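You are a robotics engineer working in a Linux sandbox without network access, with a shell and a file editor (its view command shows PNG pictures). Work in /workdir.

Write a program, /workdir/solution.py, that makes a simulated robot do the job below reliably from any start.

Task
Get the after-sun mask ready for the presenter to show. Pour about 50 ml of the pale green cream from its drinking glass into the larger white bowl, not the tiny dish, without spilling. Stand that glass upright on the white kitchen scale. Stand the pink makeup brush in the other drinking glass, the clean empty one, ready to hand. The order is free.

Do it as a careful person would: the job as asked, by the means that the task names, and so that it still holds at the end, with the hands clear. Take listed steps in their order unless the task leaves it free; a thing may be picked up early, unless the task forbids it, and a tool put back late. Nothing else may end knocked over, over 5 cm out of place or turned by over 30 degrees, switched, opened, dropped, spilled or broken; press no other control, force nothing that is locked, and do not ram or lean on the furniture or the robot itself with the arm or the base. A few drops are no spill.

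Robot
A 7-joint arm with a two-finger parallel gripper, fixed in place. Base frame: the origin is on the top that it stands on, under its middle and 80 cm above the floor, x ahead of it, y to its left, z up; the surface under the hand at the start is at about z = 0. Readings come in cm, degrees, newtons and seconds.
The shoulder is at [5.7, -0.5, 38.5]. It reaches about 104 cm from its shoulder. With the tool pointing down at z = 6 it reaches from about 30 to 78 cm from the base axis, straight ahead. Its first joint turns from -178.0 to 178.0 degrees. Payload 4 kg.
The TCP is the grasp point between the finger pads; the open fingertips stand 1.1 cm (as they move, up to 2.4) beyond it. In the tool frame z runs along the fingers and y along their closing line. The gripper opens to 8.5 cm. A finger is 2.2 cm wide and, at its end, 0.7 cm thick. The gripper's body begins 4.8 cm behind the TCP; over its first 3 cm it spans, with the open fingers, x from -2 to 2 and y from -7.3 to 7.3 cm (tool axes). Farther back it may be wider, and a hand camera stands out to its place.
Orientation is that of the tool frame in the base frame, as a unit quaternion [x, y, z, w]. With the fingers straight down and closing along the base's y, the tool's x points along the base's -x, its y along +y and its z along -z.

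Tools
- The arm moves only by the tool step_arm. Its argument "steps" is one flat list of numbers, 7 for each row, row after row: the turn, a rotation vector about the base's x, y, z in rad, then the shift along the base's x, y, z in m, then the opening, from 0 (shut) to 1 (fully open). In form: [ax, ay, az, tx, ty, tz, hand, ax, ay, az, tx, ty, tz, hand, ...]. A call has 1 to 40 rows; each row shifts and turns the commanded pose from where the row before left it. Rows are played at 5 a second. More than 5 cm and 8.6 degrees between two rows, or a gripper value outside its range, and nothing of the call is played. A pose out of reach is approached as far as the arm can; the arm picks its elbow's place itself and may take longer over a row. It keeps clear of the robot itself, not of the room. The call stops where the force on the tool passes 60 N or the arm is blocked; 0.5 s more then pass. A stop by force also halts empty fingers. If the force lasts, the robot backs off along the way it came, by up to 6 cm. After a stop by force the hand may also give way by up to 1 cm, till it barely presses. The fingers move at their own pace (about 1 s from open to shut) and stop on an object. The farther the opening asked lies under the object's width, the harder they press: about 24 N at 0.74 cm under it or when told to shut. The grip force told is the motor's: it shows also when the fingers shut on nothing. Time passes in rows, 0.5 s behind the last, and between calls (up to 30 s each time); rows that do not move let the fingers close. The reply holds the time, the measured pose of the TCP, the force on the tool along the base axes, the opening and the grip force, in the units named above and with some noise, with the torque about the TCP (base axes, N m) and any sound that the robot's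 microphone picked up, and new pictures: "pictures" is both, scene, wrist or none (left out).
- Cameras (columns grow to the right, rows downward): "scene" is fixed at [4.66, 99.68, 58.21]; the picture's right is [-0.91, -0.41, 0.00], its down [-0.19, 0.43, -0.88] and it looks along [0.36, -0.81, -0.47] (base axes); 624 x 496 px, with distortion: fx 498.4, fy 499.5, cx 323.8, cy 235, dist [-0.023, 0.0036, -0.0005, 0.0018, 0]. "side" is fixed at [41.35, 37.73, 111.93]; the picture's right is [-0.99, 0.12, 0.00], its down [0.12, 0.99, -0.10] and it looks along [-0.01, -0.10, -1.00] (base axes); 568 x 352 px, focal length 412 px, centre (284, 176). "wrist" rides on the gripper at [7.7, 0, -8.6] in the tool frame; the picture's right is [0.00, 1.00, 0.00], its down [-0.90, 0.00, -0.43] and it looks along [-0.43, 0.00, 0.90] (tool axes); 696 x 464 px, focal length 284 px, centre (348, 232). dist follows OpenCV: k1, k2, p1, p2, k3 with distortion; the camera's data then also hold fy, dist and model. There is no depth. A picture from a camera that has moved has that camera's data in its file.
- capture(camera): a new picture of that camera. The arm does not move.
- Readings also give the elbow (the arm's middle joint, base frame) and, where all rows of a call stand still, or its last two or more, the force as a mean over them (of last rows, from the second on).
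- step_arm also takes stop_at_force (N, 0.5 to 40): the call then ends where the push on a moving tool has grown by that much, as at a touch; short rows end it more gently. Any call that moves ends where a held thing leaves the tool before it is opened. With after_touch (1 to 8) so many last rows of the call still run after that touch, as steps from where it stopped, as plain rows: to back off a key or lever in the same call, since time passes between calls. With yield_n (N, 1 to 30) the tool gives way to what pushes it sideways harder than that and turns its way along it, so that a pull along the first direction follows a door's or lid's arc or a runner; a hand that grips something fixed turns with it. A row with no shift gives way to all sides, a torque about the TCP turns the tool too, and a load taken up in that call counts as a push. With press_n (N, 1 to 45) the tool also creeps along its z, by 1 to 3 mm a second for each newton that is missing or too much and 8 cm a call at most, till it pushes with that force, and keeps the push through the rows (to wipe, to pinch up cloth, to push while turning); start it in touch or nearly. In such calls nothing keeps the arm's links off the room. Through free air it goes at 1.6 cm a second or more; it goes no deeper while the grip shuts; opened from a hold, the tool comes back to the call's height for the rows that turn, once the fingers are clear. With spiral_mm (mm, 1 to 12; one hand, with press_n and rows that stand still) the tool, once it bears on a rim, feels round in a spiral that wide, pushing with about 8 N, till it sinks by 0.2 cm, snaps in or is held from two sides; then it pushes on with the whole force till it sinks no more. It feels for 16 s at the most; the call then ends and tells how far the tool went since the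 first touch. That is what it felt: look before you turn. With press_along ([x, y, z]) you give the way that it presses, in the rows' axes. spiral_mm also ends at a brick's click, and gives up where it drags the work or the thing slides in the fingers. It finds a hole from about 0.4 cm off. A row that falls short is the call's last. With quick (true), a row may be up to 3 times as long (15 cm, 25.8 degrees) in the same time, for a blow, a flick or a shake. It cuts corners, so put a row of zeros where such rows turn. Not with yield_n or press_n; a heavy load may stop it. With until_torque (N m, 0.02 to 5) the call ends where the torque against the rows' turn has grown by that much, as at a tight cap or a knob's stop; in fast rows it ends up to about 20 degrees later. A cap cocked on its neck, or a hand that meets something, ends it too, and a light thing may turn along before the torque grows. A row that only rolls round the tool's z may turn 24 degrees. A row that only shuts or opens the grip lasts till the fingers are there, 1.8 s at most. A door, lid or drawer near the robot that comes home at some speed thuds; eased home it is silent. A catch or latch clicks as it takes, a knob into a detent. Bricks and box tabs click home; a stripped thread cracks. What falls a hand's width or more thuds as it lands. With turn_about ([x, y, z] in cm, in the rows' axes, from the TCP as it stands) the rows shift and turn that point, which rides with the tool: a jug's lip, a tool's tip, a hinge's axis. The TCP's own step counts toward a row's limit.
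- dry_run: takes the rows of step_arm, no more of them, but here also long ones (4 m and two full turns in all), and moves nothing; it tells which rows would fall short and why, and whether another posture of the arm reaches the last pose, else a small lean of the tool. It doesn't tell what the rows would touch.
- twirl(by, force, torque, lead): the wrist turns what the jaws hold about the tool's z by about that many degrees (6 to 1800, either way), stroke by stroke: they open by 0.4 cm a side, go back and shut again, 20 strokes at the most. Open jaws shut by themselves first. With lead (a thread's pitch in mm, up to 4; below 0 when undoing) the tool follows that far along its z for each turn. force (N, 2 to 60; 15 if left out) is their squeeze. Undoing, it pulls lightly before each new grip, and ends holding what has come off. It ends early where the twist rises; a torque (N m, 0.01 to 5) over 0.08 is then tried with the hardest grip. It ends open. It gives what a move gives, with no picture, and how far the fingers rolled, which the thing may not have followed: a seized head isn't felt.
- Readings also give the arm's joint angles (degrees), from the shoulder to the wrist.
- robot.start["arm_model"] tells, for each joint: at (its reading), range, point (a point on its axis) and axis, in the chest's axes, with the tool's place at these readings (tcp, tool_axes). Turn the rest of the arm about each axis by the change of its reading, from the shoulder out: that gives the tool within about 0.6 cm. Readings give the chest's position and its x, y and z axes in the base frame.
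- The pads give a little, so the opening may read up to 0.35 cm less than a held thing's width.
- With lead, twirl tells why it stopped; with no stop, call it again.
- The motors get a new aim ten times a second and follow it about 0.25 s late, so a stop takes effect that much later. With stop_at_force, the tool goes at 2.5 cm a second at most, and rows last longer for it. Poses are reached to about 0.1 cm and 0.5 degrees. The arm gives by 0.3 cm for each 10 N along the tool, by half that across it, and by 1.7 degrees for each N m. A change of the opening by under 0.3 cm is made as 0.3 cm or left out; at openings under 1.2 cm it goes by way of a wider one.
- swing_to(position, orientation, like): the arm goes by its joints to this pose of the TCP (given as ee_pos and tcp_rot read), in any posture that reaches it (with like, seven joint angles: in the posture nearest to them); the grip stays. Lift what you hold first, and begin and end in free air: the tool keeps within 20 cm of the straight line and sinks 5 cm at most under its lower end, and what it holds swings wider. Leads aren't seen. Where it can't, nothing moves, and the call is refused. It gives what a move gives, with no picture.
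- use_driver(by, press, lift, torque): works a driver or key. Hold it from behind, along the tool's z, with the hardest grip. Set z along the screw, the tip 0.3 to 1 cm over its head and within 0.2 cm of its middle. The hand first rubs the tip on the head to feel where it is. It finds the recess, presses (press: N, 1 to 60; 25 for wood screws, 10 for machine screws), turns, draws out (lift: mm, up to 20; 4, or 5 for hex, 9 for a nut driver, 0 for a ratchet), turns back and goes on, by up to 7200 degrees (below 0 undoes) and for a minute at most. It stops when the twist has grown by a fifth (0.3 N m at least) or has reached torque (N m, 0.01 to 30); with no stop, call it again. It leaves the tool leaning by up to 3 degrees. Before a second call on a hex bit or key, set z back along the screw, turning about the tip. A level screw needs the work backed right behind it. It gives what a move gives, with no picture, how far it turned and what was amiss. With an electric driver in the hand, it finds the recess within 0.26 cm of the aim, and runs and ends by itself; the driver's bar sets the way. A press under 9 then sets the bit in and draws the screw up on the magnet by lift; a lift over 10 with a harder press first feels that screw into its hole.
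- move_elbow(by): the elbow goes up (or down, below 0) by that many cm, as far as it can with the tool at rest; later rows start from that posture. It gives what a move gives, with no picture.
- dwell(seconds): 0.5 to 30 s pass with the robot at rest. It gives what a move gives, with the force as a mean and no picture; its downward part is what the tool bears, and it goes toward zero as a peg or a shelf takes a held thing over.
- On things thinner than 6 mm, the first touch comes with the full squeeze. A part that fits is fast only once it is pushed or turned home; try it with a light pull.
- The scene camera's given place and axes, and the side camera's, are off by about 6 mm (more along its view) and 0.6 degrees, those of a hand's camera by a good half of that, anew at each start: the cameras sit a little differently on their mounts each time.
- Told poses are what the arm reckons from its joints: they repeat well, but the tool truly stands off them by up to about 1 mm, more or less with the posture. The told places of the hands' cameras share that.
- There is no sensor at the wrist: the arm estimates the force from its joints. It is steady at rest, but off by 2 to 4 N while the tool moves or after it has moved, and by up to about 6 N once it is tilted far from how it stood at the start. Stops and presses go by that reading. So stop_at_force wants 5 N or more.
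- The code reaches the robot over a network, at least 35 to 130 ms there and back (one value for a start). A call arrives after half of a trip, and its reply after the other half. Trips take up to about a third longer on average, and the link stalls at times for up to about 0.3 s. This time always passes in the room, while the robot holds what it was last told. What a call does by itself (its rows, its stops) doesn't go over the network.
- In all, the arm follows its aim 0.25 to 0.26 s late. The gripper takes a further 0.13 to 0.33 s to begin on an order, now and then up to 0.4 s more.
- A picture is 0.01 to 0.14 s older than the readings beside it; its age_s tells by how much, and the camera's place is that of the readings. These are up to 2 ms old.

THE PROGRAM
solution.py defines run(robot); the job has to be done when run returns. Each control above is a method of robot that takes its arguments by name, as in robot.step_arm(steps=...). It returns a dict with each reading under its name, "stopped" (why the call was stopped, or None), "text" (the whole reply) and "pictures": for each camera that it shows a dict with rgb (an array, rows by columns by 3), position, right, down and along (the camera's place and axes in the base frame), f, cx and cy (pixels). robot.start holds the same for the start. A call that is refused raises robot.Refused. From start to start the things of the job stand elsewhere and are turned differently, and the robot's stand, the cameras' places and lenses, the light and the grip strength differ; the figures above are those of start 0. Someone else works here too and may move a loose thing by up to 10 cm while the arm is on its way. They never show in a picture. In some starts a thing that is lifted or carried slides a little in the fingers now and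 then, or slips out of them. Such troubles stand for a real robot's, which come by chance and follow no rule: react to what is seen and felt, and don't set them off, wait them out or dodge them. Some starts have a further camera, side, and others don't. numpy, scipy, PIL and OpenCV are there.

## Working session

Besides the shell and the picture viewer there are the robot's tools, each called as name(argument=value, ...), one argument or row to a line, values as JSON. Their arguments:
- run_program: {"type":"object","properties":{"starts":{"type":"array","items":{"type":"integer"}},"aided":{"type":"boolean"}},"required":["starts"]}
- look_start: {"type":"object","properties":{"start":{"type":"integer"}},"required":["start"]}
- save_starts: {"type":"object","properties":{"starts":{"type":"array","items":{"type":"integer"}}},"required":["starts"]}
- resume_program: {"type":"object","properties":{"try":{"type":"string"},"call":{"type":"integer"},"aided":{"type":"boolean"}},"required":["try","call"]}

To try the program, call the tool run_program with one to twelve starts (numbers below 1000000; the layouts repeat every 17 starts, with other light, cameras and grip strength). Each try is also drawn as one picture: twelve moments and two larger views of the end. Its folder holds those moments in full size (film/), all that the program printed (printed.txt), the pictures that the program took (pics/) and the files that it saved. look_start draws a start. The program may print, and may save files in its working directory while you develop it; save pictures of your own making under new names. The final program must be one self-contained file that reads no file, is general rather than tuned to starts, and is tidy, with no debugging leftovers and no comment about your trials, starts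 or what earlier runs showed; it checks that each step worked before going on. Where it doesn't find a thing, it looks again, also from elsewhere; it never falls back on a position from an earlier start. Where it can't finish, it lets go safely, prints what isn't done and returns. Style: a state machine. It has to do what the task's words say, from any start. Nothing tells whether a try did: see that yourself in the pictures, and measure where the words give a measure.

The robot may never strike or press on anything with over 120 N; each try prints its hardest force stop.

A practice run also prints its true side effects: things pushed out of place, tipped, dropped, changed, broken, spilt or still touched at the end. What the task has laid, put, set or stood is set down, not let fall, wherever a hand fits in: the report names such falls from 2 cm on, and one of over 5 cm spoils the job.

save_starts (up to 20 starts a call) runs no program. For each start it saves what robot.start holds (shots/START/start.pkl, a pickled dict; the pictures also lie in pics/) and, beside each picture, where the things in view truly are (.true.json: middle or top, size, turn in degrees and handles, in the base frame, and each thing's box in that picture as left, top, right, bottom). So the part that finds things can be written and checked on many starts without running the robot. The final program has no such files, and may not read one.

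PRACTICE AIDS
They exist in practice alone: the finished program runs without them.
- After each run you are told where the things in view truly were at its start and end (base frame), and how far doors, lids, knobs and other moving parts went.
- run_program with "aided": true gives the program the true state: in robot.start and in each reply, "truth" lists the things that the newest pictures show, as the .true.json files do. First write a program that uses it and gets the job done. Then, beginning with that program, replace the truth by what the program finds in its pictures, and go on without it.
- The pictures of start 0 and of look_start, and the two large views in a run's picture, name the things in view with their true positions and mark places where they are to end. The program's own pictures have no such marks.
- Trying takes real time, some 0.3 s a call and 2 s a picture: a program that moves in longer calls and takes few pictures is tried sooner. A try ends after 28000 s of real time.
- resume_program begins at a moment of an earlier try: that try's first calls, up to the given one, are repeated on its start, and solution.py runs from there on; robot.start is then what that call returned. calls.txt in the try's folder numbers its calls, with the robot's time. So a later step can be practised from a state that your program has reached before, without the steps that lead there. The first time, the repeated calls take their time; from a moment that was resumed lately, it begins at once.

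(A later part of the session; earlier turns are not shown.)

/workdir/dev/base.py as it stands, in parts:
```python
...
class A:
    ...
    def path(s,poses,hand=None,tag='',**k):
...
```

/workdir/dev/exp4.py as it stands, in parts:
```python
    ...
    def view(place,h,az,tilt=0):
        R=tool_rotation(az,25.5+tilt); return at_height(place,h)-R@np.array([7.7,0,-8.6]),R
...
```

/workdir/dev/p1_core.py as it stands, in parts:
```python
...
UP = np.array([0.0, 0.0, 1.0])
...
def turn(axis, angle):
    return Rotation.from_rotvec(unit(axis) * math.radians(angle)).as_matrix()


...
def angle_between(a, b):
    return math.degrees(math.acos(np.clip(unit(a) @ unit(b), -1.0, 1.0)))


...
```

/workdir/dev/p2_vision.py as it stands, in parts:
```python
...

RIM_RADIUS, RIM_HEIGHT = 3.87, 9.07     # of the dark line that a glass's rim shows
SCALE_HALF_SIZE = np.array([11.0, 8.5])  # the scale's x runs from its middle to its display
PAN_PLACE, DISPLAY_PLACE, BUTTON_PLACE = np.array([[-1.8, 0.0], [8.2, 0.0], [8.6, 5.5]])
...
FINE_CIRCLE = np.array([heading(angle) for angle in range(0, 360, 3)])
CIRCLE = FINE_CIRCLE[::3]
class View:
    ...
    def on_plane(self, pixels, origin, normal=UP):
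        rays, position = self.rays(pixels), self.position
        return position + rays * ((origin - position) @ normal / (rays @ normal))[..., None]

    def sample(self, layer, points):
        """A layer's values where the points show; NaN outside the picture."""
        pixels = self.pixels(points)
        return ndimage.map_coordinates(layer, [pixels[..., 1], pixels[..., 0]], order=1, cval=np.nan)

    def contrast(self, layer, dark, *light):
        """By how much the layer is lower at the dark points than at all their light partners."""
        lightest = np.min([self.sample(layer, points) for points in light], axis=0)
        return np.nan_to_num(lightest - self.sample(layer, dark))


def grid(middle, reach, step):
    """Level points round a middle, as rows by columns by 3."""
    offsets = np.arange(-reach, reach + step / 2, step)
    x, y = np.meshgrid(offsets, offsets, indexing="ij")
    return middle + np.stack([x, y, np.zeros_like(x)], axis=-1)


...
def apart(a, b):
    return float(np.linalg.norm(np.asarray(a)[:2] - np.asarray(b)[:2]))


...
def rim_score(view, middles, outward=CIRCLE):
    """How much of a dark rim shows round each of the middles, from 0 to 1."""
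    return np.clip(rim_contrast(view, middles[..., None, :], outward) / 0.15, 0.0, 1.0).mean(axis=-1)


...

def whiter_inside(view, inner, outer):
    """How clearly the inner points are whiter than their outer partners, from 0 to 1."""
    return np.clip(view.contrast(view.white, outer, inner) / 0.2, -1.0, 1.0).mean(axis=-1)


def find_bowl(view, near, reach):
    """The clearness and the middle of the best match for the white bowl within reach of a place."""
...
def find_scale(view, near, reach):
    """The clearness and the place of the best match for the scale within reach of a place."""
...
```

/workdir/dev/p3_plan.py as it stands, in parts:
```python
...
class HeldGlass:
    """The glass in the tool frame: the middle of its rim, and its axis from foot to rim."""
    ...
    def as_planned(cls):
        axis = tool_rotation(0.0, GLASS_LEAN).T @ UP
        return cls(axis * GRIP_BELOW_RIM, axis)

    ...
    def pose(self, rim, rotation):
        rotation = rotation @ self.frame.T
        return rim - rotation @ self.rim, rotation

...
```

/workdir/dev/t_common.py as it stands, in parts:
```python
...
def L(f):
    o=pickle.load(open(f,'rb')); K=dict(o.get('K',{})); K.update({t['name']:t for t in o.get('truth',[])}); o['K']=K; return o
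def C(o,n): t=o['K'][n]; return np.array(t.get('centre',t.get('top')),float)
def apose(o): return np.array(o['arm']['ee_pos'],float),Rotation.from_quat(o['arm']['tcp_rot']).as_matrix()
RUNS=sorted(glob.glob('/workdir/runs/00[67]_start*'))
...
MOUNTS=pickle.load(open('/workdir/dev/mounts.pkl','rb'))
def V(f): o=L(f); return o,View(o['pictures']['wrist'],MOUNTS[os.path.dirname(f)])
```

```bash
cd /workdir; cat dev/exp3.py; cat dev/t_common.py; cat /tmp/t7.py
```

```text
import pickle
G='glass of mask cream'
def truth(o): return {t['name']:t for t in o['truth']}
def run(robot):
    arm=Arm(robot); K=truth(robot.start); L=open('log.txt','w')
    def snap(name,cam='wrist'):
        o=robot.capture(camera=cam); K.update(truth(o)); o['arm']={k:v for k,v in arm.reply.items() if k not in('pictures','truth')}; o['K']=dict(K)
        pickle.dump(o,open(f'{name}.pkl','wb')); return o
    def C(name): t=K[name]; return np.array(t.get('centre',t.get('top')),float)
    def log(tag,name=G):
        o=arm.reply; K.update(truth(o)); p,R=arm.pose
        print(tag,o['time'],'w',o['gripper_width'],o['grip_force'],np.round(R.T@(C(name)-p),1),K[name]['centre'],K[name]['tilt'],'F',o['contact_force'],'q',np.round(o['joint angles']).astype(int).tolist(),(o['stopped'] or '')[:60],file=L,flush=True)
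    def posts(*skip):
        P=[]
        for nm,r,t in ((G,4,None),('mixing bowl',7.5,6.8),('tumbler',4,9.2),('pink rugby ball',8,10.4),('after sun lotion pump bottle',4.5,21)):
            if nm in K and nm not in skip: P.append((*C(nm)[:2],r,t or C(nm)[2]+4.6))
        return P
    def view(place,h,az,tilt=0):
        R=tool_rotation(az,25.5+tilt); return at_height(place,h)-R@np.array([7.7,0,-8.6]),R
    for k,(r,b,psi) in enumerate([(66,52,-70),(48,40,0),(52,26,70)]):
        P=view(SHOULDER+r*heading(b),48,b+psi)
        arm.swing(P,1) if k==0 else arm.move(P,step=4,step_angle=8); snap(f's{k}'); log('s')
    glass=HeldGlass.as_planned(); st={}
    def pick(k,base):
        for attempt in range(3):
            g=C(G); az=glass_grasps(g,base,posts(G),80 if base==0 else 40)[0]; P=glass.upright(g,base+9.2,az); hover=shifted(backed(P,APPROACH),14*UP)
            arm.set_opening(9)
            if k==0 and attempt==0: arm.swing(hover,-1)
            else: arm.move(hover)
            if k==0: snap(f'hover{k}{attempt}')
            moved=False
            for d in (8,4.5):
                arm.move(backed(P,d),step=2 if d==8 else 1)
                if k<2: snap(f'pre{k}{attempt}_{d}')
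                log(f'pre{d}')
                if np.linalg.norm(C(G)-g)>1: print('MOVED',k,d,g,C(G)); arm.move(backed(P,8),hover); moved=True; break
            if moved: continue
            arm.move(P,step=0.5,touch=9); log('in'); arm.set_opening(0); log('grasp')
            ok=arm.move(glass.upright(g,CARRY_RIM_HEIGHT,az),step=1); log('lift'); st['az']=az
            if ok: return
            print('DROPPED',k,C(G),K[G]['tilt']); snap(f'dropped{k}{attempt}'); arm.set_opening(9); arm.move(hover); log('DROPPED')
        raise Trouble
    def carry(to,az,name):
        path=carry_path(glass,C(G),st['az'],to,az); ok=arm.move(*path[:4],step=1.6,step_angle=4)
        if name: snap(name)
        ok=ok and arm.move(*path[4:],step=1.6,step_angle=4); st['az']=az; log('carried')
        if not ok: print('LOST',arm.stopped); snap('lost'); snap('lost_s','scene'); raise Trouble
    def weigh(k):
        S=C('kitchen scale pan'); az=glass_grasps(S,1.8,posts(G),40)[0]; carry(S,az,k<2 and f'wayS{k}'); o=snap(f'held{k}')
        zf=K[G]['centre'][2]-4.6-3.4*math.sin(math.radians(K[G]['tilt']))
        arm.move(shifted(arm.pose,-(zf-1.8+0.15)*UP),step=0.5,touch=9); log('down'); arm.set_opening(9); log('open')
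        arm.move(backed(arm.pose,APPROACH),step=1); arm.move(shifted(arm.pose,10*UP)); arm.move(view(S+5*heading(135)-3*heading(az),27,az)); snap(f'w{k}')
    pick(0,0); weigh(0)
    for k,tm in enumerate(ANG):
        pick(k+1,1.8); b=C('mixing bowl'); az,side=pour_plans(glass,b,posts(G),70)[0]; print('pour plan',round(az-bearing(b)),side,file=L)
        carry(b-4.4*heading(az+side*LIP_ANGLE),az,k==0 and 'wayB')
        if k==0: snap(f'p{k}_00')
        if np.linalg.norm(C('mixing bowl')-b)>1: print('BOWL MOVED',b,C('mixing bowl')); b=C('mixing bowl'); arm.move(glass.pouring(b,az,side,0),step=1.5)
        pose=lambda t: glass.pouring(b,az,side,t)
        arm.follow([pose(t) for t in np.linspace(0,45,16)]); snap(f'p{k}_45'); log('45')
        if np.linalg.norm(C('mixing bowl')-b)>1: print('BOWL MOVED LATE',b,C('mixing bowl')); b=C('mixing bowl'); arm.move(pose(45),step=1.5)
        arm.follow([pose(t) for t in np.linspace(48,75,10)]); snap(f'p{k}_75'); log('75')
        arm.follow([pose(t) for t in np.arange(76,tm+.1,1 if k==0 else 2)]); log(f'TILT{tm}')
        arm.wait(7); snap(f'p{k}_1'); log('waited')
        arm.follow([pose(t) for t in np.linspace(tm,0,40)[1:]]); log('back')
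        weigh(k+1)
    B='makeup brush'
    def bpose(o):
        c=o['pictures']['wrist']; sc=[]
        for y in (0,180):
            d=C(B)-5*heading(K[B]['yaw']+y)-c['position']; z=d@np.array(c['along'])
            u,v=int(c['cx']+c['f']*(d@np.array(c['right']))/z),int(c['cy']+c['f']*(d@np.array(c['down']))/z)
            px=c['rgb'][max(v-8,0):v+8,max(u-8,0):u+8].reshape(-1,3).astype(int); sc.append(np.percentile(px[:,2]+px[:,0]-2*px[:,1],85) if len(px) else 0)
        y=K[B]['yaw']+180*int(np.argmax(sc)); return C(B)-8.65*heading(y),y
    arm.move(shifted(arm.pose,12*UP)); arm.swing(view(C(B),36,bearing(C(B))),1); o=snap('b_look')
    for attempt in range(3):
        tip,az=bpose(o); lean=brush_grasps(tip,az,posts())[0]; P=brush_grasp(tip,az,lean); print('brush lean',lean,file=L); c0=C(B)
        arm.swing(shifted(P,22*UP),1); arm.set_opening(BRUSH_OPENING); o=snap(f'b_hover{attempt}')
        for d in (8,3.5):
            if np.linalg.norm(C(B)-c0)>1: break
            arm.move(shifted(P,d*UP)); o=snap(f'b_pre{attempt}_{d}'); log('bpre',B)
        if np.linalg.norm(C(B)-c0)>1: print('BRUSH MOVED',d,c0,C(B)); arm.move(shifted(P,26*UP)); o=snap('b_again'); continue
        arm.move(P,step=0.5,touch=9); log('bin',B); arm.set_opening(0); snap('b_grasp'); log('bgrasp',B); w=arm.width
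        p,R=arm.pose; brush=HeldBrush(R.T@(tip-p),R.T@heading(az))
        ok=arm.move(shifted(P,24*UP),step=1.5); o=snap(f'b_lift{attempt}'); log('blift',B)
        if ok and arm.width>0.8: break
        print('BRUSH MISSED',w,c0,C(B)); arm.set_opening(BRUSH_OPENING); arm.move(shifted(P,26*UP)); o=snap('b_again2')
    t=C('tumbler'); taz=brush_rests(brush,t,posts('tumbler'))[0]; over,mouth,rest=brush.insertion(t,taz)
    arm.swing(shifted(over,6*UP),-1); snap('b_over0'); log('bover',B)
    over,mouth,rest=brush.insertion(C('tumbler'),taz); arm.move(over); snap('b_over'); log('bover',B)
    if np.linalg.norm(C('tumbler')-t)>1: print('TUMBLER MOVED',t,C('tumbler')); over,mouth,rest=brush.insertion(C('tumbler'),taz); arm.move(over)
    arm.move(mouth,step=0.7); snap('b_mouth'); arm.move(shifted(rest,-0.1*UP),step=0.5,touch=8); log('brest',B)
    arm.set_opening(BRUSH_OPENING); log('bopen',B); arm.move(backed(arm.pose,APPROACH),step=1); log('bback',B)
    arm.move(shifted(arm.pose,12*UP)); snap('b_end'); log('end',B)
    arm.move(view(C('mixing bowl')+12*heading(45),42,100,-20)); snap('bowl_end')
import pickle,glob,time,os,sys
for f in ('p1_core','p2_vision','p3_plan'): exec(open(f'/workdir/dev/{f}.py').read())
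G='glass of mask cream'
def L(f):
    o=pickle.load(open(f,'rb')); K=dict(o.get('K',{})); K.update({t['name']:t for t in o.get('truth',[])}); o['K']=K; return o
def C(o,n): t=o['K'][n]; return np.array(t.get('centre',t.get('top')),float)
def apose(o): return np.array(o['arm']['ee_pos'],float),Rotation.from_quat(o['arm']['tcp_rot']).as_matrix()
RUNS=sorted(glob.glob('/workdir/runs/00[67]_start*'))
np.set_printoptions(precision=2,suppress=True,linewidth=200)
def calibrated(r,verbose=False):
    eye=Eye(None); views=[]
    for k in range(3):
        v=View(L(f'{r}/s{k}.pkl')['pictures']['wrist'],eye.mount); views.append(v)
        for m in find_rims(v,np.array([52,35,0]),0,45): eye.note(v,m,eye.rims)
    eye.adjust(); g=next(x for x in eye.rims if x.has_cream()); out=[]
    for n in ('hover00','pre00_8','pre00_4.5','hover0','pre0'):
        if not os.path.exists(f'{r}/{n}.pkl'): continue
        o=L(f'{r}/{n}.pkl'); v=View(o['pictures']['wrist'],eye.mount); rs=find_rims(v,g.middle,0,12)
        if rs: g=eye.note(v,rs[0],[g]); eye.adjust()
        e=g.middle-C(o,G); y=apose(o)[1][:,1]; out.append(f'{n}:{len(rs)} {e@y:.2f},{e@np.cross(y,UP):.2f}')
    if verbose: print(r[-8:],len(eye.rims),out,eye.mount)
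    return eye,views
MOUNTS=pickle.load(open('/workdir/dev/mounts.pkl','rb'))
def V(f): o=L(f); return o,View(o['pictures']['wrist'],MOUNTS[os.path.dirname(f)])
exec(open('/workdir/dev/t_common.py').read())
MOUNTS.update({f'/workdir/runs/0{k}_start6':MOUNTS['/workdir/runs/007_start6'] for k in ('09','10')})
g0=HeldGlass.as_planned()
for r in MOUNTS:
    out=[]
    for f in sorted(glob.glob(r+'/grasp?.pkl')+glob.glob(r+'/held?.pkl')+glob.glob(r+'/way*.pkl')+glob.glob(r+'/p?_[0147]*.pkl'),key=os.path.getmtime)[:9]:
        o,v=V(f); pose=apose(o); t0=time.time(); x=fit_held_rim(v,pose,g0)
        if x is None: out.append(os.path.basename(f)[:-4]+' NONE'); continue
        c=pose[1].T@(C(o,G)-pose[0]); e=x[0]-4.47*x[1]-c
        out.append(f"{os.path.basename(f)[:-4]} {math.degrees(math.atan2(np.cross(g0.axis,x[1])[1],g0.axis@x[1])):.1f} ({angle_between(pose[1]@x[1],UP):.0f}/{o['K'][G]['tilt']}) {e[0]:.1f},{e[2]:.1f}")
    print(r[-10:],' | '.join(out))
print(time.time()-t0)
```

```bash
cd /workdir; cat > /tmp/v1.py <<'E'
exec(open('/workdir/dev/t_common.py').read())
fs=['007_start6/wayS0','007_start6/held0','007_start6/p0_45','007_start6/p0_75','007_start7/held1','007_start7/p0_1']
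ims=[]
for f in fs:
    o=L(f'/workdir/runs/{f}.pkl'); ims.append(np.asarray(o['pictures']['wrist']['rgb']))
m=np.vstack([np.hstack(ims[:2]),np.hstack(ims[2:4]),np.hstack(ims[4:])])
cv2.imwrite('/tmp/m.png',m[...,::-1])
E
python3 /tmp/v1.py; ls runs/009_start6 runs/010_start6 | head -80 | tr '\n' ' '
```

```text
runs/009_start6: calls.txt film film.png held2.pkl held3.pkl held4.pkl held5.pkl log.txt p0_1.pkl p0_45.pkl p0_t0.pkl p0_t3.pkl p1_1.pkl p1_45.pkl p2_1.pkl p2_45.pkl p3_1.pkl p3_45.pkl pics printed.txt solution.py w2.pkl w3.pkl w4.pkl w5.pkl  runs/010_start6: calls.txt film film.png held2.pkl held3.pkl held4.pkl held5.pkl log.txt p0_1.pkl p0_45.pkl p0_t0.pkl p0_t3.pkl p1_1.pkl p1_45.pkl p2_1.pkl p2_45.pkl p3_1.pkl p3_45.pkl pics printed.txt solution.py w2.pkl w3.pkl w4.pkl w5.pkl 
```

View /tmp/m.png

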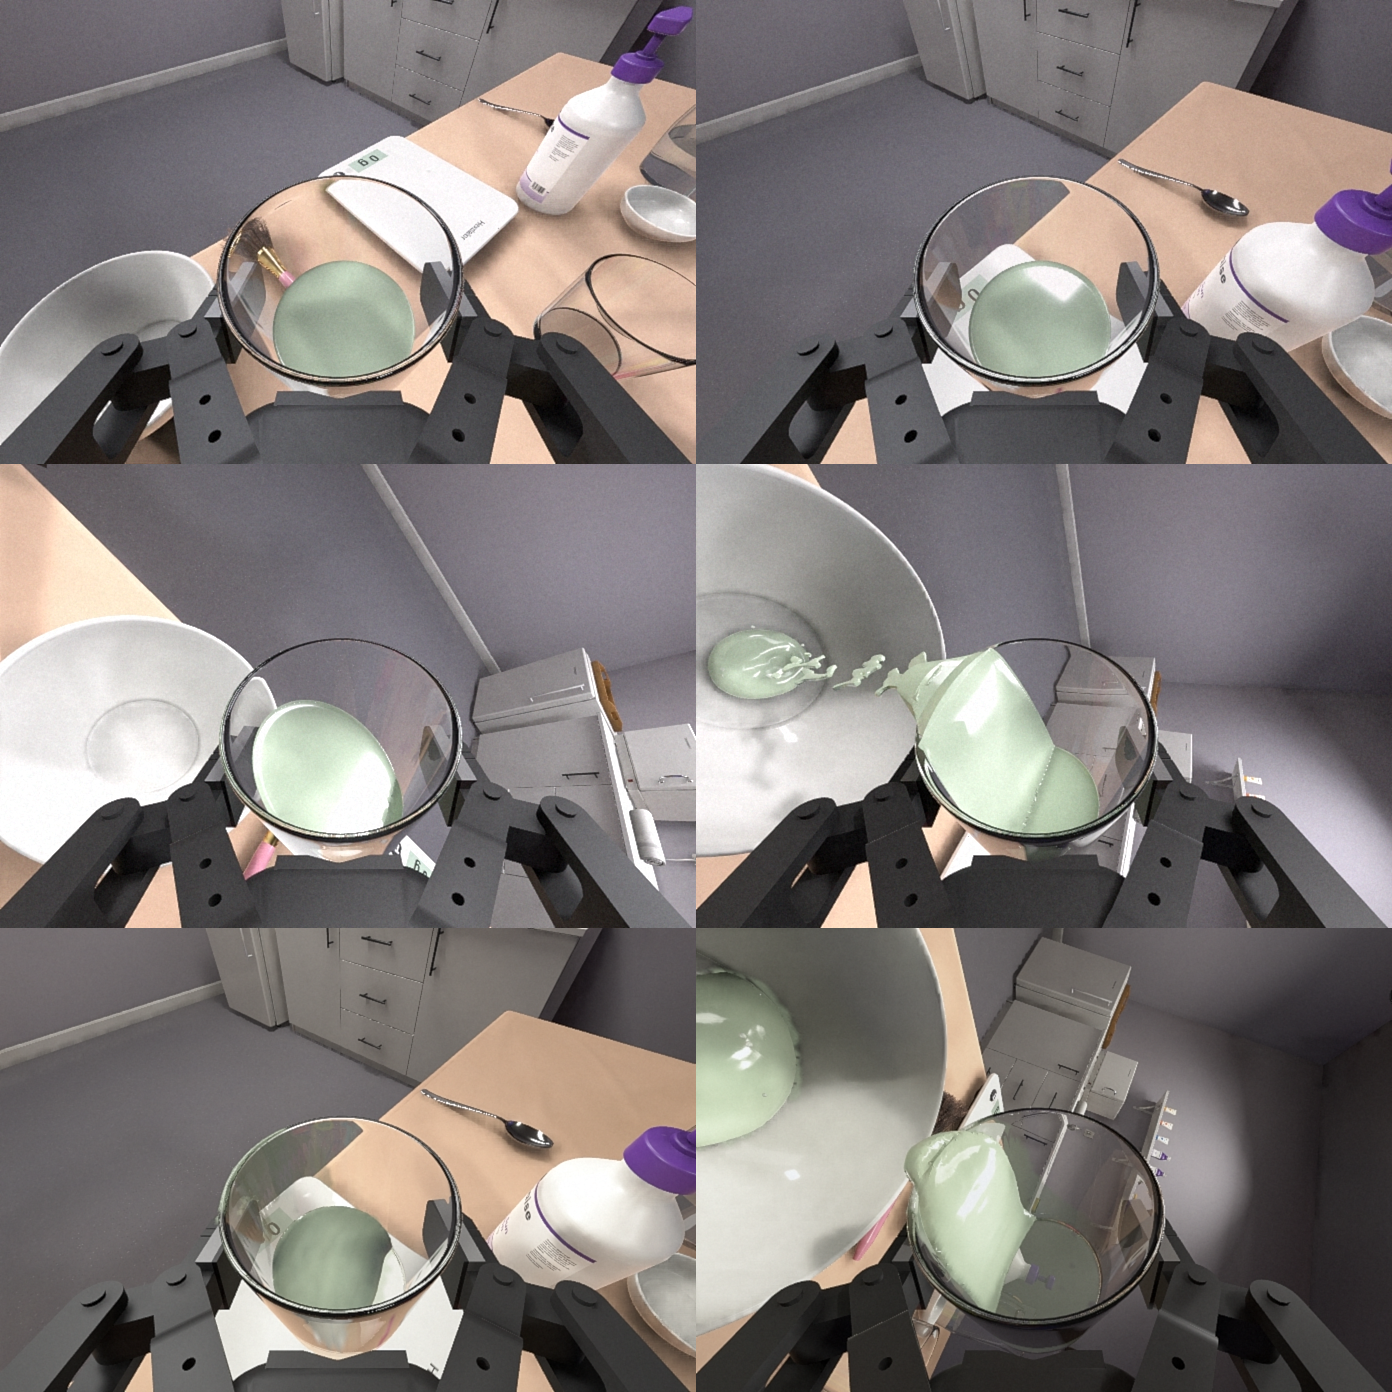

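```bash
cd /workdir; cat > /tmp/new_fit.py <<'E'
RIM_ROUNDING = 0.1

def rim_edge_pixels(view, middle, outward, reach):
    offsets = np.arange(-reach, reach, 0.01) + RIM_ROUNDING
    dark, *light = (middle + outward[:, None] * (RIM_RADIUS + offsets + out)[:, None] for out in (-0.04, 0.04, 0.12, 0.2))
    steps = view.contrast(view.light, dark, *light)
    points = middle + outward * (RIM_RADIUS + offsets[steps.argmax(axis=1)])[:, None]
    return view.pixels(points[steps.max(axis=1) > 0.08])

def rim_edge_misfit(view, pixels, middle, normal):
    outward, rays = view.on_plane(pixels, middle, normal) - middle, view.rays(pixels)
    radius = np.linalg.norm(outward, axis=1)
    slant = np.hypot(1.0, (rays * outward).sum(axis=1) / radius / (rays @ normal))
    return (radius - RIM_RADIUS) / slant - RIM_ROUNDING

def fit_held_rim(view, pose, guess):
    position, rotation = pose
    def placed(shift, pivot, roll=0.0):
        turned = rotation @ Rotation.from_rotvec([roll, pivot, 0.0], degrees=True).as_matrix() @ guess.frame
        return position + (guess.rim + shift) @ rotation.T, turned
    shifts = grid(np.zeros(3), 3.0, 0.15).reshape(-1, 3)[:, [0, 2, 1]]
    starts=[]
    for pivot in range(-28, 29, 4):
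        middles, turned = placed(shifts, pivot)
        scores = rim_score(view, middles, CIRCLE @ turned.T)
        starts.append((scores.max(), *shifts[scores.argmax()], pivot, 0.0))
    best=(0,None)
    for _,*values in sorted(starts)[-6:]:
        for reach in (0.4, 0.25, 0.12):
            middle, turned = placed(values[:3], *values[3:])
            pixels = rim_edge_pixels(view, middle, FINE_CIRCLE @ turned.T, reach)
            def residuals(values):
                middle, turned = placed(values[:3], *values[3:])
                return np.append(rim_edge_misfit(view, pixels, middle, turned[:, 2]) / (reach/8), values[4] / 1.0)
            values = optimize.least_squares(residuals, values, loss="cauchy").x
        q=(abs(residuals(values)[:-1])<2).sum()/120
        if q>best[0]: best=(q,values)
    q,values=best
    return guess.rim + values[:3], turn(np.array([0.0, 1.0, 0.0]), values[3]) @ guess.axis, q
E
cat > /tmp/t7.py <<'E'
exec(open('/workdir/dev/t_common.py').read())
exec(open('/tmp/new_fit.py').read())
MOUNTS.update({f'/workdir/runs/0{k}_start6':MOUNTS['/workdir/runs/007_start6'] for k in ('09','10')})
g0=HeldGlass.as_planned()
for r in list(MOUNTS)[int(sys.argv[1])::2]:
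    out=[]
    for f in sorted(glob.glob(r+'/grasp?.pkl')+glob.glob(r+'/held?.pkl')+glob.glob(r+'/way*.pkl')+glob.glob(r+'/p?_[0147]*.pkl'),key=os.path.getmtime)[:9]:
        o,v=V(f); pose=apose(o); t0=time.time(); x=fit_held_rim(v,pose,g0)
        if x is None: out.append(os.path.basename(f)[:-4]+' NONE'); continue
        c=pose[1].T@(C(o,G)-pose[0]); e=x[0]-4.47*x[1]-c
        out.append(f"{os.path.basename(f)[:-4]} q{x[2]*100:.0f} {math.degrees(math.atan2(np.cross(g0.axis,x[1])[1],g0.axis@x[1])):.1f} ({angle_between(pose[1]@x[1],UP):.0f}/{o['K'][G]['tilt']}) {e[0]:.1f},{e[2]:.1f}")
    print(r[-10:],'|'.join(out))
print(time.time()-t0)
E
python3 /tmp/t7.py 0 > /tmp/a0 & python3 /tmp/t7.py 1 > /tmp/a1; wait; cat /tmp/a0 /tmp/a1
```

```text
006_start1 grasp0 q76 2.4 (2/0) -0.1,0.2|held0 q73 2.2 (2/1) -0.1,0.1|grasp1 q77 1.8 (2/0) -0.1,0.2|p0_00 q68 1.6 (2/0) -0.2,0.4|p0_75 q67 3.0 (74/75) -0.1,0.3|p0_0 q60 0.6 (98/98) -0.1,-0.1|p0_1 q57 0.7 (98/98) -0.0,-0.1|held1 q72 1.9 (2/0) -0.0,0.2|grasp2 q77 2.0 (2/0) -0.1,0.1
006_start3 grasp0 q72 2.4 (2/0) -0.0,0.2|held0 q59 4.5 (5/0) -0.1,0.5|grasp1 q69 3.1 (3/0) -0.1,0.3|p0_00 q72 4.9 (5/0) -0.2,0.6|p0_75 q64 3.2 (74/75) -0.1,0.3|p0_0 q58 0.6 (98/98) -0.1,0.0|p0_1 q56 0.4 (98/98) -0.1,-0.0|held1 q62 4.6 (5/0) -0.1,0.5|grasp2 q69 4.0 (4/0) -0.1,0.5
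007_start4 wayS0 q68 3.3 (3/0) -0.2,0.4|held0 q75 1.5 (2/0) -0.1,0.1|wayB q76 4.7 (5/1) -0.2,0.4|p0_00 q63 2.1 (2/0) -0.1,0.1|p0_45 q72 1.7 (44/45) -0.1,0.1|p0_75 q67 5.0 (73/75) -0.2,0.5|p0_1 q62 50.4 (82/100) 1.7,1.8|wayS1 q71 5.3 (6/1) -0.3,0.5|held1 q62 2.6 (2/0) -0.1,0.2
007_start6 wayS0 q73 1.9 (2/0) -0.0,0.4|held0 q68 3.8 (4/0) -0.0,0.7|wayB q74 4.6 (5/0) -0.1,0.8|p0_00 q63 3.4 (3/1) -0.1,0.7|p0_45 q72 1.0 (45/44) -0.1,0.4|p0_75 q59 2.8 (74/74) -0.1,0.6|p0_1 q54 -0.2 (100/99) 0.1,0.3|wayS1 q68 3.6 (3/1) -0.1,0.7|held1 q69 3.6 (4/1) -0.0,0.7
007_start8 wayS0 q69 1.7 (2/0) 0.1,0.2|held0 q65 4.1 (4/0) -0.0,0.5|wayB q63 3.6 (4/0) -0.1,0.5|p0_00 q71 3.2 (3/0) -0.0,0.5|p0_45 q69 1.4 (44/45) 0.0,0.2|p0_75 q71 3.4 (74/75) -0.0,0.5|p0_1 q64 1.2 (100/100) -0.0,0.2|wayS1 q58 3.9 (4/0) -0.0,0.5|held1 q59 4.8 (5/0) 0.0,0.6
010_start6 p0_45 q74 2.3 (44/45) -0.0,0.4|p0_1 q62 4.7 (77/76) -0.0,0.4|held2 q68 4.8 (5/1) -0.1,0.6|p1_45 q76 1.7 (44/45) -0.0,0.4|p1_1 q60 3.6 (81/82) -0.1,0.6|held3 q61 3.9 (4/0) -0.0,0.7|p2_45 q69 -3.5 (46/47) -0.1,0.4|p2_1 q75 -3.5 (86/87) -0.0,0.4|held4 q67 -0.9 (1/5) -0.1,0.7
0.33199453353881836
006_start2 grasp0 q67 1.3 (2/0) 0.1,0.4|held0 q67 2.6 (2/2) -0.0,0.6|grasp1 q69 1.4 (1/0) 0.1,0.3|p0_00 q72 3.7 (3/1) -0.0,0.6|p0_75 q61 0.3 (75/76) 0.1,0.2|p0_0 q52 -1.9 (99/99) 0.1,0.0|p0_1 q54 -2.0 (99/99) 0.1,0.0|held1 q65 3.4 (4/1) 0.0,0.6|grasp2 q70 1.5 (2/0) 0.0,0.3
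07_start17 wayS0 q73 1.8 (2/0) 0.1,0.1|held0 q82 1.3 (2/0) 0.1,0.2|wayB q80 0.8 (1/0) 0.1,0.3|p0_00 q52 1.7 (2/0) 0.2,0.1|p0_45 q74 0.7 (45/45) 0.1,-0.0|p0_75 q84 0.0 (75/75) 0.1,0.1|p0_1 q65 3.6 (99/100) 0.0,0.3|wayS1 q73 4.2 (4/0) -0.0,0.3|held1 q55 3.9 (4/0) 0.1,0.3
007_start5 wayS0 q83 1.1 (1/0) -0.1,0.5|held0 q62 4.5 (4/0) -0.1,0.6|wayB q70 4.2 (4/0) -0.1,0.5|p0_00 q67 1.9 (2/0) -0.0,0.3|p0_45 q69 3.8 (43/44) -0.0,0.5|p0_75 q65 1.5 (75/75) -0.0,0.3|p0_1 q63 0.9 (100/100) -0.0,0.2|wayS1 q67 4.4 (4/0) -0.1,0.5|held1 q57 4.3 (5/0) -0.1,0.6
007_start7 wayS0 q73 -0.3 (0/2) -0.1,0.2|held0 q65 0.9 (1/4) -0.1,0.6|wayB q73 1.0 (1/1) -0.2,0.2|p0_00 q67 2.9 (3/2) -0.1,0.5|p0_45 q68 2.8 (44/45) -0.2,0.5|p0_75 q72 0.8 (75/75) -0.1,0.3|p0_1 q62 1.1 (100/100) -0.1,0.3|wayS1 q57 -2.1 (2/4) -0.2,0.4|held1 q56 0.4 (0/4) -0.2,0.6
009_start6 p0_45 q74 2.3 (44/45) -0.0,0.4|p0_1 q65 1.6 (72/72) -0.1,0.3|held2 q63 4.1 (4/1) -0.1,0.8|p1_45 q77 1.4 (44/45) -0.0,0.4|p1_1 q62 1.0 (95/96) -0.0,0.3|held3 q66 4.1 (4/1) -0.0,0.7|p2_45 q77 1.6 (45/45) -0.0,0.4|p2_1 q78 3.1 (103/102) -0.0,0.4|held4 q68 5.1 (5/2) -0.1,0.7
0.4138913154602051
```

```bash
cd /workdir; cat > /tmp/v2.py <<'E'
exec(open('/workdir/dev/t_common.py').read())
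exec(open('/tmp/new_fit.py').read())
g0=HeldGlass.as_planned()
rows=[]
for f in ['007_start5/wayS0','007_start5/held0','007_start5/wayB','007_start5/p0_75']:
    o,v=V(f'/workdir/runs/{f}.pkl'); pose=apose(o); x=fit_held_rim(v,pose,g0)
    g=HeldGlass(x[0],x[1]); M=pose[0]+pose[1]@x[0]; T=pose[1]@g.frame
    px=rim_edge_pixels(v,M,FINE_CIRCLE@T.T,0.12)
    im=np.asarray(o['pictures']['wrist']['rgb'])[165:400,205:480]; s=3
    im=cv2.resize(im,None,fx=s,fy=s,interpolation=cv2.INTER_CUBIC)
    im=(255*(im/255.)**0.6).astype(np.uint8)
    for p in px: cv2.circle(im,(int((p[0]-205+.5)*s),int((p[1]-165+.5)*s)),1,(255,0,0),-1)
    rows.append(im)
m=np.vstack([np.hstack(rows[:2]),np.hstack(rows[2:])])
cv2.imwrite('/tmp/m.png',m[...,::-1])
E
python3 /tmp/v2.py
```

```text
(no output)
```

View /tmp/m.png

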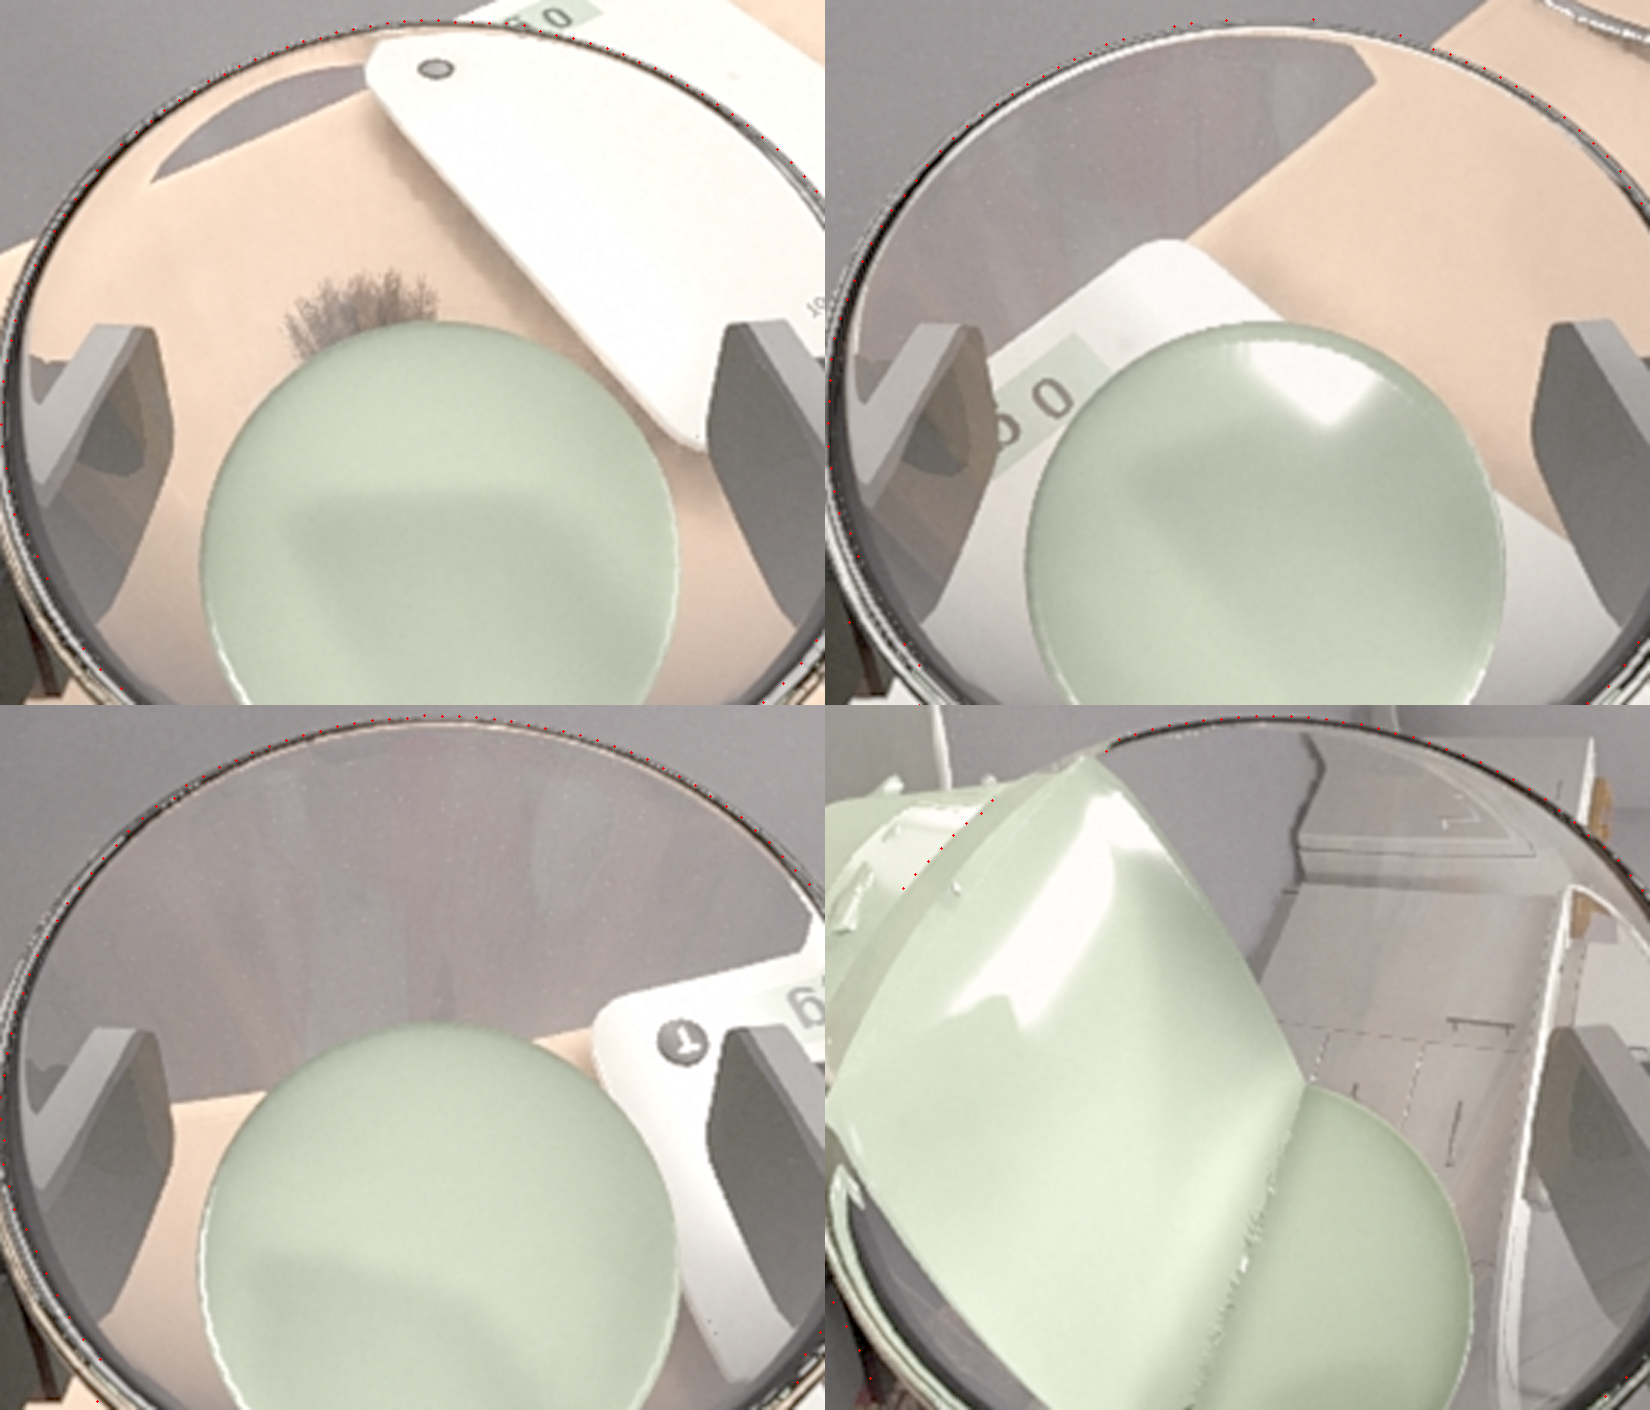

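```bash
cd /workdir; cat > /tmp/t8.py <<'E'
exec(open('/workdir/dev/t_common.py').read())
exec(open('/tmp/new_fit.py').read())
MOUNTS.update({f'/workdir/runs/0{k}_start6':MOUNTS['/workdir/runs/007_start6'] for k in ('09','10')})
g0=HeldGlass.as_planned()
def prof(view,middle,outward,reach,outs):
    offsets = np.arange(-reach, reach, 0.01) + RIM_ROUNDING
    return offsets,[view.sample(view.light,middle + outward[:, None] * (RIM_RADIUS + offsets + out)[:, None]) for out in outs]
def fin(view,middle,outward,offsets,steps,th):
    steps=np.nan_to_num(steps)
    points = middle + outward * (RIM_RADIUS + offsets[steps.argmax(axis=1)])[:, None]
    return view.pixels(points[steps.max(axis=1) > th])
def vA(view,middle,outward,reach):
    o,(d,a,b,c)=prof(view,middle,outward,reach,(-0.04,0.04,0.12,0.2))
    return fin(view,middle,outward,o,np.minimum(np.minimum(a,b),c)-d,0.08)
def vB(view,middle,outward,reach):
    o,(d,a,b,c)=prof(view,middle,outward,reach,(-0.04,0.04,0.12,0.2))
    return fin(view,middle,outward,o,abs(a-d)-2*np.ptp([a,b,c],axis=0),0.06)
def vC(view,middle,outward,reach):
    o,(d,a,b,c)=prof(view,middle,outward,reach,(-0.04,0.04,0.10,0.16))
    return fin(view,middle,outward,o,(a-d)-2*np.ptp([a,b,c],axis=0),0.06)
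def vD(view,middle,outward,reach):
    o,(d,a,b,c)=prof(view,middle,outward,reach,(-0.04,0.04,0.10,0.16))
    return fin(view,middle,outward,o,abs(a-d)/(0.05+np.ptp([a,b,c],axis=0)),1.5)
for name in sys.argv[1:]:
  rim_edge_pixels=globals()[name]; P=[];out=[]
  for r in list(MOUNTS):
    E=[]
    for f in sorted(glob.glob(r+'/grasp?.pkl')+glob.glob(r+'/held?.pkl')+glob.glob(r+'/way*.pkl')+glob.glob(r+'/p?_[0147]*.pkl'),key=os.path.getmtime)[:9]:
        o,v=V(f); pose=apose(o); x=fit_held_rim(v,pose,g0)
        c=pose[1].T@(C(o,G)-pose[0]); e=x[0]-4.47*x[1]-c
        pv=math.degrees(math.atan2(np.cross(g0.axis,x[1])[1],g0.axis@x[1]))
        E.append(e[2])
        if o['K'][G]['tilt']==0: P.append(pv)
    out.append(f'{np.median(E):.2f}~{np.std(E):.2f}')
  print(name,'pivot',np.percentile(P,[0,10,50,90,100]),' '.join(out))
E
python3 /tmp/t8.py vA vB > /tmp/a0 & python3 /tmp/t8.py vC vD > /tmp/a1; wait; cat /tmp/a0 /tmp/a1
```

```text
vA pivot [0.82 1.36 2.86 4.48 4.86] 0.16~0.15 0.32~0.21 0.32~0.20 0.25~0.12 0.37~0.50 0.51~0.13 0.67~0.17 0.35~0.14 0.49~0.14 0.44~0.16 0.44~0.13
vB pivot [-1.35 -0.22  0.84  7.44 55.36] 0.12~0.10 0.26~0.51 0.09~0.06 -0.04~0.64 -0.01~0.53 0.23~0.08 0.29~0.07 0.06~0.12 0.15~0.09 0.29~0.08 0.30~0.12
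vC pivot [-0.25  0.53  1.8   2.94 52.92] 0.15~0.12 0.17~0.18 0.06~0.19 0.09~0.13 0.07~0.52 0.35~0.09 0.40~0.11 0.22~0.09 0.27~0.08 0.42~0.06 0.40~0.05
vD pivot [-1.89 -0.37  0.8   6.7  55.38] 0.02~0.04 0.25~0.50 0.07~0.05 -0.12~0.75 -0.02~0.50 0.15~0.06 0.24~0.05 0.03~0.12 0.13~0.09 0.29~0.11 0.27~0.12
```

```bash
cd /workdir; sed -i 's/values = optimize.least_squares(residuals, values, loss="cauchy").x/values = optimize.least_squares(residuals, values, loss="cauchy",bounds=([-9,-9,-9,-29,-9],[9,9,9,22,9])).x/; s/range(-28, 29, 4)/range(-28, 21, 4)/' /tmp/new_fit.py; python3 /tmp/t8.py vB > /tmp/a0 & python3 /tmp/t8.py vD > /tmp/a1; wait; cat /tmp/a0 /tmp/a1; grep -h -E "^(carried|lift|45|75|waited|back)" runs/00[2-5]*/log.txt 2>/dev/null | head -3
```

```text
vB pivot [-1.78 -0.31  0.77  2.23  2.62] 0.12~0.10 0.21~0.11 0.09~0.05 -0.12~0.09 -0.01~0.13 0.23~0.07 0.29~0.07 0.06~0.12 0.15~0.09 0.29~0.08 0.30~0.12
vD pivot [-2.29 -0.56  0.51  1.46  1.86] 0.00~0.04 0.22~0.11 0.07~0.05 -0.17~0.08 -0.02~0.17 0.15~0.06 0.24~0.05 0.04~0.12 0.13~0.09 0.29~0.11 0.27~0.12
```

```bash
cd /workdir; python3 - <<'E'
s=open('dev/p2_vision.py').read()
a=s.index('def fit_held_rim'); b=s.index('def whiter_inside')
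new='''def rim_edge_pixels(view, middle, outward, reach):
    """The pixels of a close rim's outer edge: the sharpest step with an even background beyond it."""
    radii = RIM_RADIUS + RIM_ROUNDING + np.arange(-reach, reach, 0.01)
    inside, *beyond = (view.sample(view.light, middle + outward[:, None] * (radii + out)[:, None])
                       for out in (-0.04, 0.04, 0.1, 0.16))
    steps = np.nan_to_num(abs(beyond[0] - inside) / (0.05 + np.ptp(beyond, axis=0)))
    points = middle + outward * radii[steps.argmax(axis=1), None]
    return view.pixels(points[steps.max(axis=1) > 1.5])


def rim_edge_misfit(view, pixels, middle, normal):
    outward, rays = view.on_plane(pixels, middle, normal) - middle, view.rays(pixels)
    radii = np.linalg.norm(outward, axis=1)
    slant = np.hypot(1.0, (rays * outward).sum(axis=1) / radii / (rays @ normal))
    return (radii - RIM_RADIUS) / slant - RIM_ROUNDING


def fit_held_rim(view, pose, guess):
    """The middle and axis, in the tool frame, of the rim of the glass in the fingers; None if none shows."""
    position, rotation = pose

    def placed(shift, pivot, roll=0.0):
        turned = rotation @ Rotation.from_rotvec([roll, pivot, 0.0], degrees=True).as_matrix() @ guess.frame
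        return position + (guess.rim + shift) @ rotation.T, turned

    def residuals(values, pixels, doubt):
        middle, turned = placed(values[:3], *values[3:])
        return np.append(rim_edge_misfit(view, pixels, middle, turned[:, 2]) / doubt, values[4])

    shifts = grid(np.zeros(3), 3.0, 0.15).reshape(-1, 3)[:, [0, 2, 1]]
    starts, fits = [], []
    for pivot in range(-28, 21, 4):
        middles, turned = placed(shifts, pivot)
        scores = rim_score(view, middles, CIRCLE @ turned.T)
        starts.append((scores.max(), *shifts[scores.argmax()], pivot, 0.0))
    for _, *values in sorted(starts)[-6:]:
        for reach in (0.4, 0.25, 0.12):
            middle, turned = placed(values[:3], *values[3:])
            sighting = rim_edge_pixels(view, middle, FINE_CIRCLE @ turned.T, reach), reach / 8
            values = optimize.least_squares(residuals, values, loss="cauchy", args=sighting,
                                            bounds=([-9, -9, -9, -29, -9], [9, 9, 9, 22, 9])).x
        fits.append(((abs(residuals(values, *sighting)) < 2).sum() / len(FINE_CIRCLE), *values))
    clearness, *shift, pivot, _ = max(fits)
    if clearness < 0.38:
        return None
    return guess.rim + shift, turn(np.array([0.0, 1.0, 0.0]), pivot) @ guess.axis


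'''
s=s[:a]+new+s[b:]
s=s.replace("RIM_RADIUS, RIM_HEIGHT = 3.87, 9.07     # of the dark line that a glass's rim shows\n","RIM_RADIUS, RIM_HEIGHT, RIM_ROUNDING = 3.87, 9.07, 0.1  # of the dark line that a glass's rim shows\n")
open('dev/p2_vision.py','w').write(s)
E
cat > /tmp/t9.py <<'E'
exec(open('/workdir/dev/t_common.py').read().replace("exec(open(f'/workdir/dev/{f}.py').read())","exec(open(f'/workdir/dev/{f}.py').read().replace('if clearness < 0.38','Q.append(clearness)\\n    if clearness < 0.38'))").replace('import pickle','Q=[]\nimport pickle'))
g0=HeldGlass.as_planned()
R7=[r for r in RUNS if '007' in r]
if sys.argv[1]=='0':
  for r in R7:
    out=[]
    for n in ('wayS0','held1','p0_45','p0_75','p0_1','p1_75','p1_1','held2','pre00_4.5','w0','b_look','b_over'):
        if not os.path.exists(f'{r}/{n}.pkl'): continue
        o,v=V(f'{r}/{n}.pkl'); fit_held_rim(v,apose(o),g0); out.append(f'{n}:{Q[-1]*100:.0f}')
    print(r[-8:],' '.join(out))
else:
  for r in R7:
    out=[]
    for n in ('wayB','p0_00','p0_45','p1_45','p0_75','p1_75','p0_1'):
        o,v=V(f'{r}/{n}.pkl'); b=C(o,'mixing bowl'); s,m=find_bowl(v,b+[3,-4,0],12); out.append(f'{n}:{s:.2f},{apart(m,b):.1f}')
    for n in ('wayS0','wayS1','held0','held1','w0','w1'):
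        o,v=V(f'{r}/{n}.pkl'); b=C(o,'kitchen scale pan'); s,m=find_scale(v,b+[3,-4,0],12); out.append(f'{n}:{s:.2f},{apart(m.pan,b):.1f}')
    print(r[-8:],' '.join(out))
E
python3 /tmp/t9.py 0 > /tmp/a0 & python3 /tmp/t9.py 1 > /tmp/a1; wait; cat /tmp/a0 /tmp/a1
```

```text
_start17 wayS0:67 held1:73 p0_45:87 p0_75:76 p0_1:65 p1_75:78 p1_1:72 held2:60 pre00_4.5:25 w0:35 b_look:24 b_over:22
7_start4 wayS0:76 held1:86 p0_45:82 p0_75:60 p0_1:62 p1_75:76 p1_1:71 held2:81 pre00_4.5:78 w0:24 b_look:18 b_over:31
7_start5 wayS0:85 held1:74 p0_45:72 p0_75:66 p0_1:76 p1_75:75 p1_1:74 held2:72 pre00_4.5:34 w0:31 b_look:24 b_over:20
7_start6 wayS0:69 held1:75 p0_45:73 p0_75:58 p0_1:62 p1_75:72 p1_1:62 held2:59 pre00_4.5:33 w0:32 b_look:29 b_over:21
7_start7 wayS0:71 held1:63 p0_45:67 p0_75:81 p0_1:68 p1_75:78 p1_1:68 held2:57 pre00_4.5:87 w0:20 b_look:25 b_over:18
7_start8 wayS0:71 held1:60 p0_45:61 p0_75:70 p0_1:72 p1_75:77 p1_1:70 held2:63 pre00_4.5:80 w0:29 b_look:27 b_over:16
_start17 wayB:0.26,0.2 p0_00:0.24,3.9 p0_45:0.50,0.2 p1_45:0.61,0.1 p0_75:0.50,0.3 p1_75:0.49,0.3 p0_1:0.39,0.4 wayS0:0.79,0.6 wayS1:0.46,8.6 held0:0.42,0.8 held1:0.52,9.6 w0:0.96,0.4 w1:0.97,0.7
7_start4 wayB:0.11,6.0 p0_00:0.30,3.8 p0_45:0.22,4.1 p1_45:0.52,0.2 p0_75:0.40,0.2 p1_75:0.43,0.2 p0_1:0.42,0.5 wayS0:1.00,0.6 wayS1:0.59,0.8 held0:0.37,2.1 held1:0.46,6.6 w0:0.92,0.1 w1:0.92,0.4
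7_start5 wayB:0.14,4.3 p0_00:0.31,5.3 p0_45:0.53,0.4 p1_45:0.66,0.5 p0_75:0.26,9.4 p1_75:0.34,0.3 p0_1:0.47,0.5 wayS0:0.94,0.4 wayS1:0.63,0.6 held0:0.47,1.1 held1:0.43,3.1 w0:0.96,0.5 w1:0.97,0.5
7_start6 wayB:0.34,0.5 p0_00:0.37,2.8 p0_45:0.44,0.4 p1_45:0.57,0.5 p0_75:0.31,8.8 p1_75:0.36,0.4 p0_1:0.55,0.6 wayS0:0.95,0.3 wayS1:0.66,0.8 held0:0.45,4.2 held1:0.51,2.2 w0:0.97,0.2 w1:0.96,0.3
7_start7 wayB:0.08,6.4 p0_00:0.22,7.1 p0_45:0.27,14.8 p1_45:0.28,16.3 p0_75:0.38,0.4 p1_75:0.37,0.4 p0_1:0.28,6.3 wayS0:0.97,0.3 wayS1:0.86,0.6 held0:0.56,1.4 held1:0.46,5.5 w0:0.96,0.4 w1:0.98,0.1
7_start8 wayB:0.12,8.6 p0_00:0.28,4.4 p0_45:0.27,7.7 p1_45:0.53,0.4 p0_75:0.38,0.3 p1_75:0.42,0.5 p0_1:0.46,0.2 wayS0:0.86,1.0 wayS1:0.72,0.6 held0:0.55,0.7 held1:0.52,0.8 w0:0.97,0.4 w1:0.97,0.4
```

```bash
cd /workdir; sed -i 's/if clearness < 0.38/if clearness < 0.45/' dev/p2_vision.py; cat > /tmp/v1.py <<'E'
exec(open('/workdir/dev/t_common.py').read())
ims=[]
for f in sys.argv[2:]:
    o=L(f'/workdir/runs/{f}.pkl'); im=np.asarray(list(o['pictures'].values())[0]['rgb']); ims.append(cv2.resize(im,(520,350),interpolation=cv2.INTER_AREA))
n=int(sys.argv[1])
while len(ims)%n: ims.append(ims[0]*0)
m=np.vstack([np.hstack(ims[i:i+n]) for i in range(0,len(ims),n)])
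cv2.imwrite('/tmp/m.png',m[...,::-1])
E
python3 /tmp/v1.py 3 007_start7/p0_45 007_start8/p0_45 007_start4/p0_45 007_start7/p0_00 007_start4/wayB 007_start8/wayB 007_start17/wayS1 007_start4/wayS1 007_start5/held1
```

```text
(no output)
```

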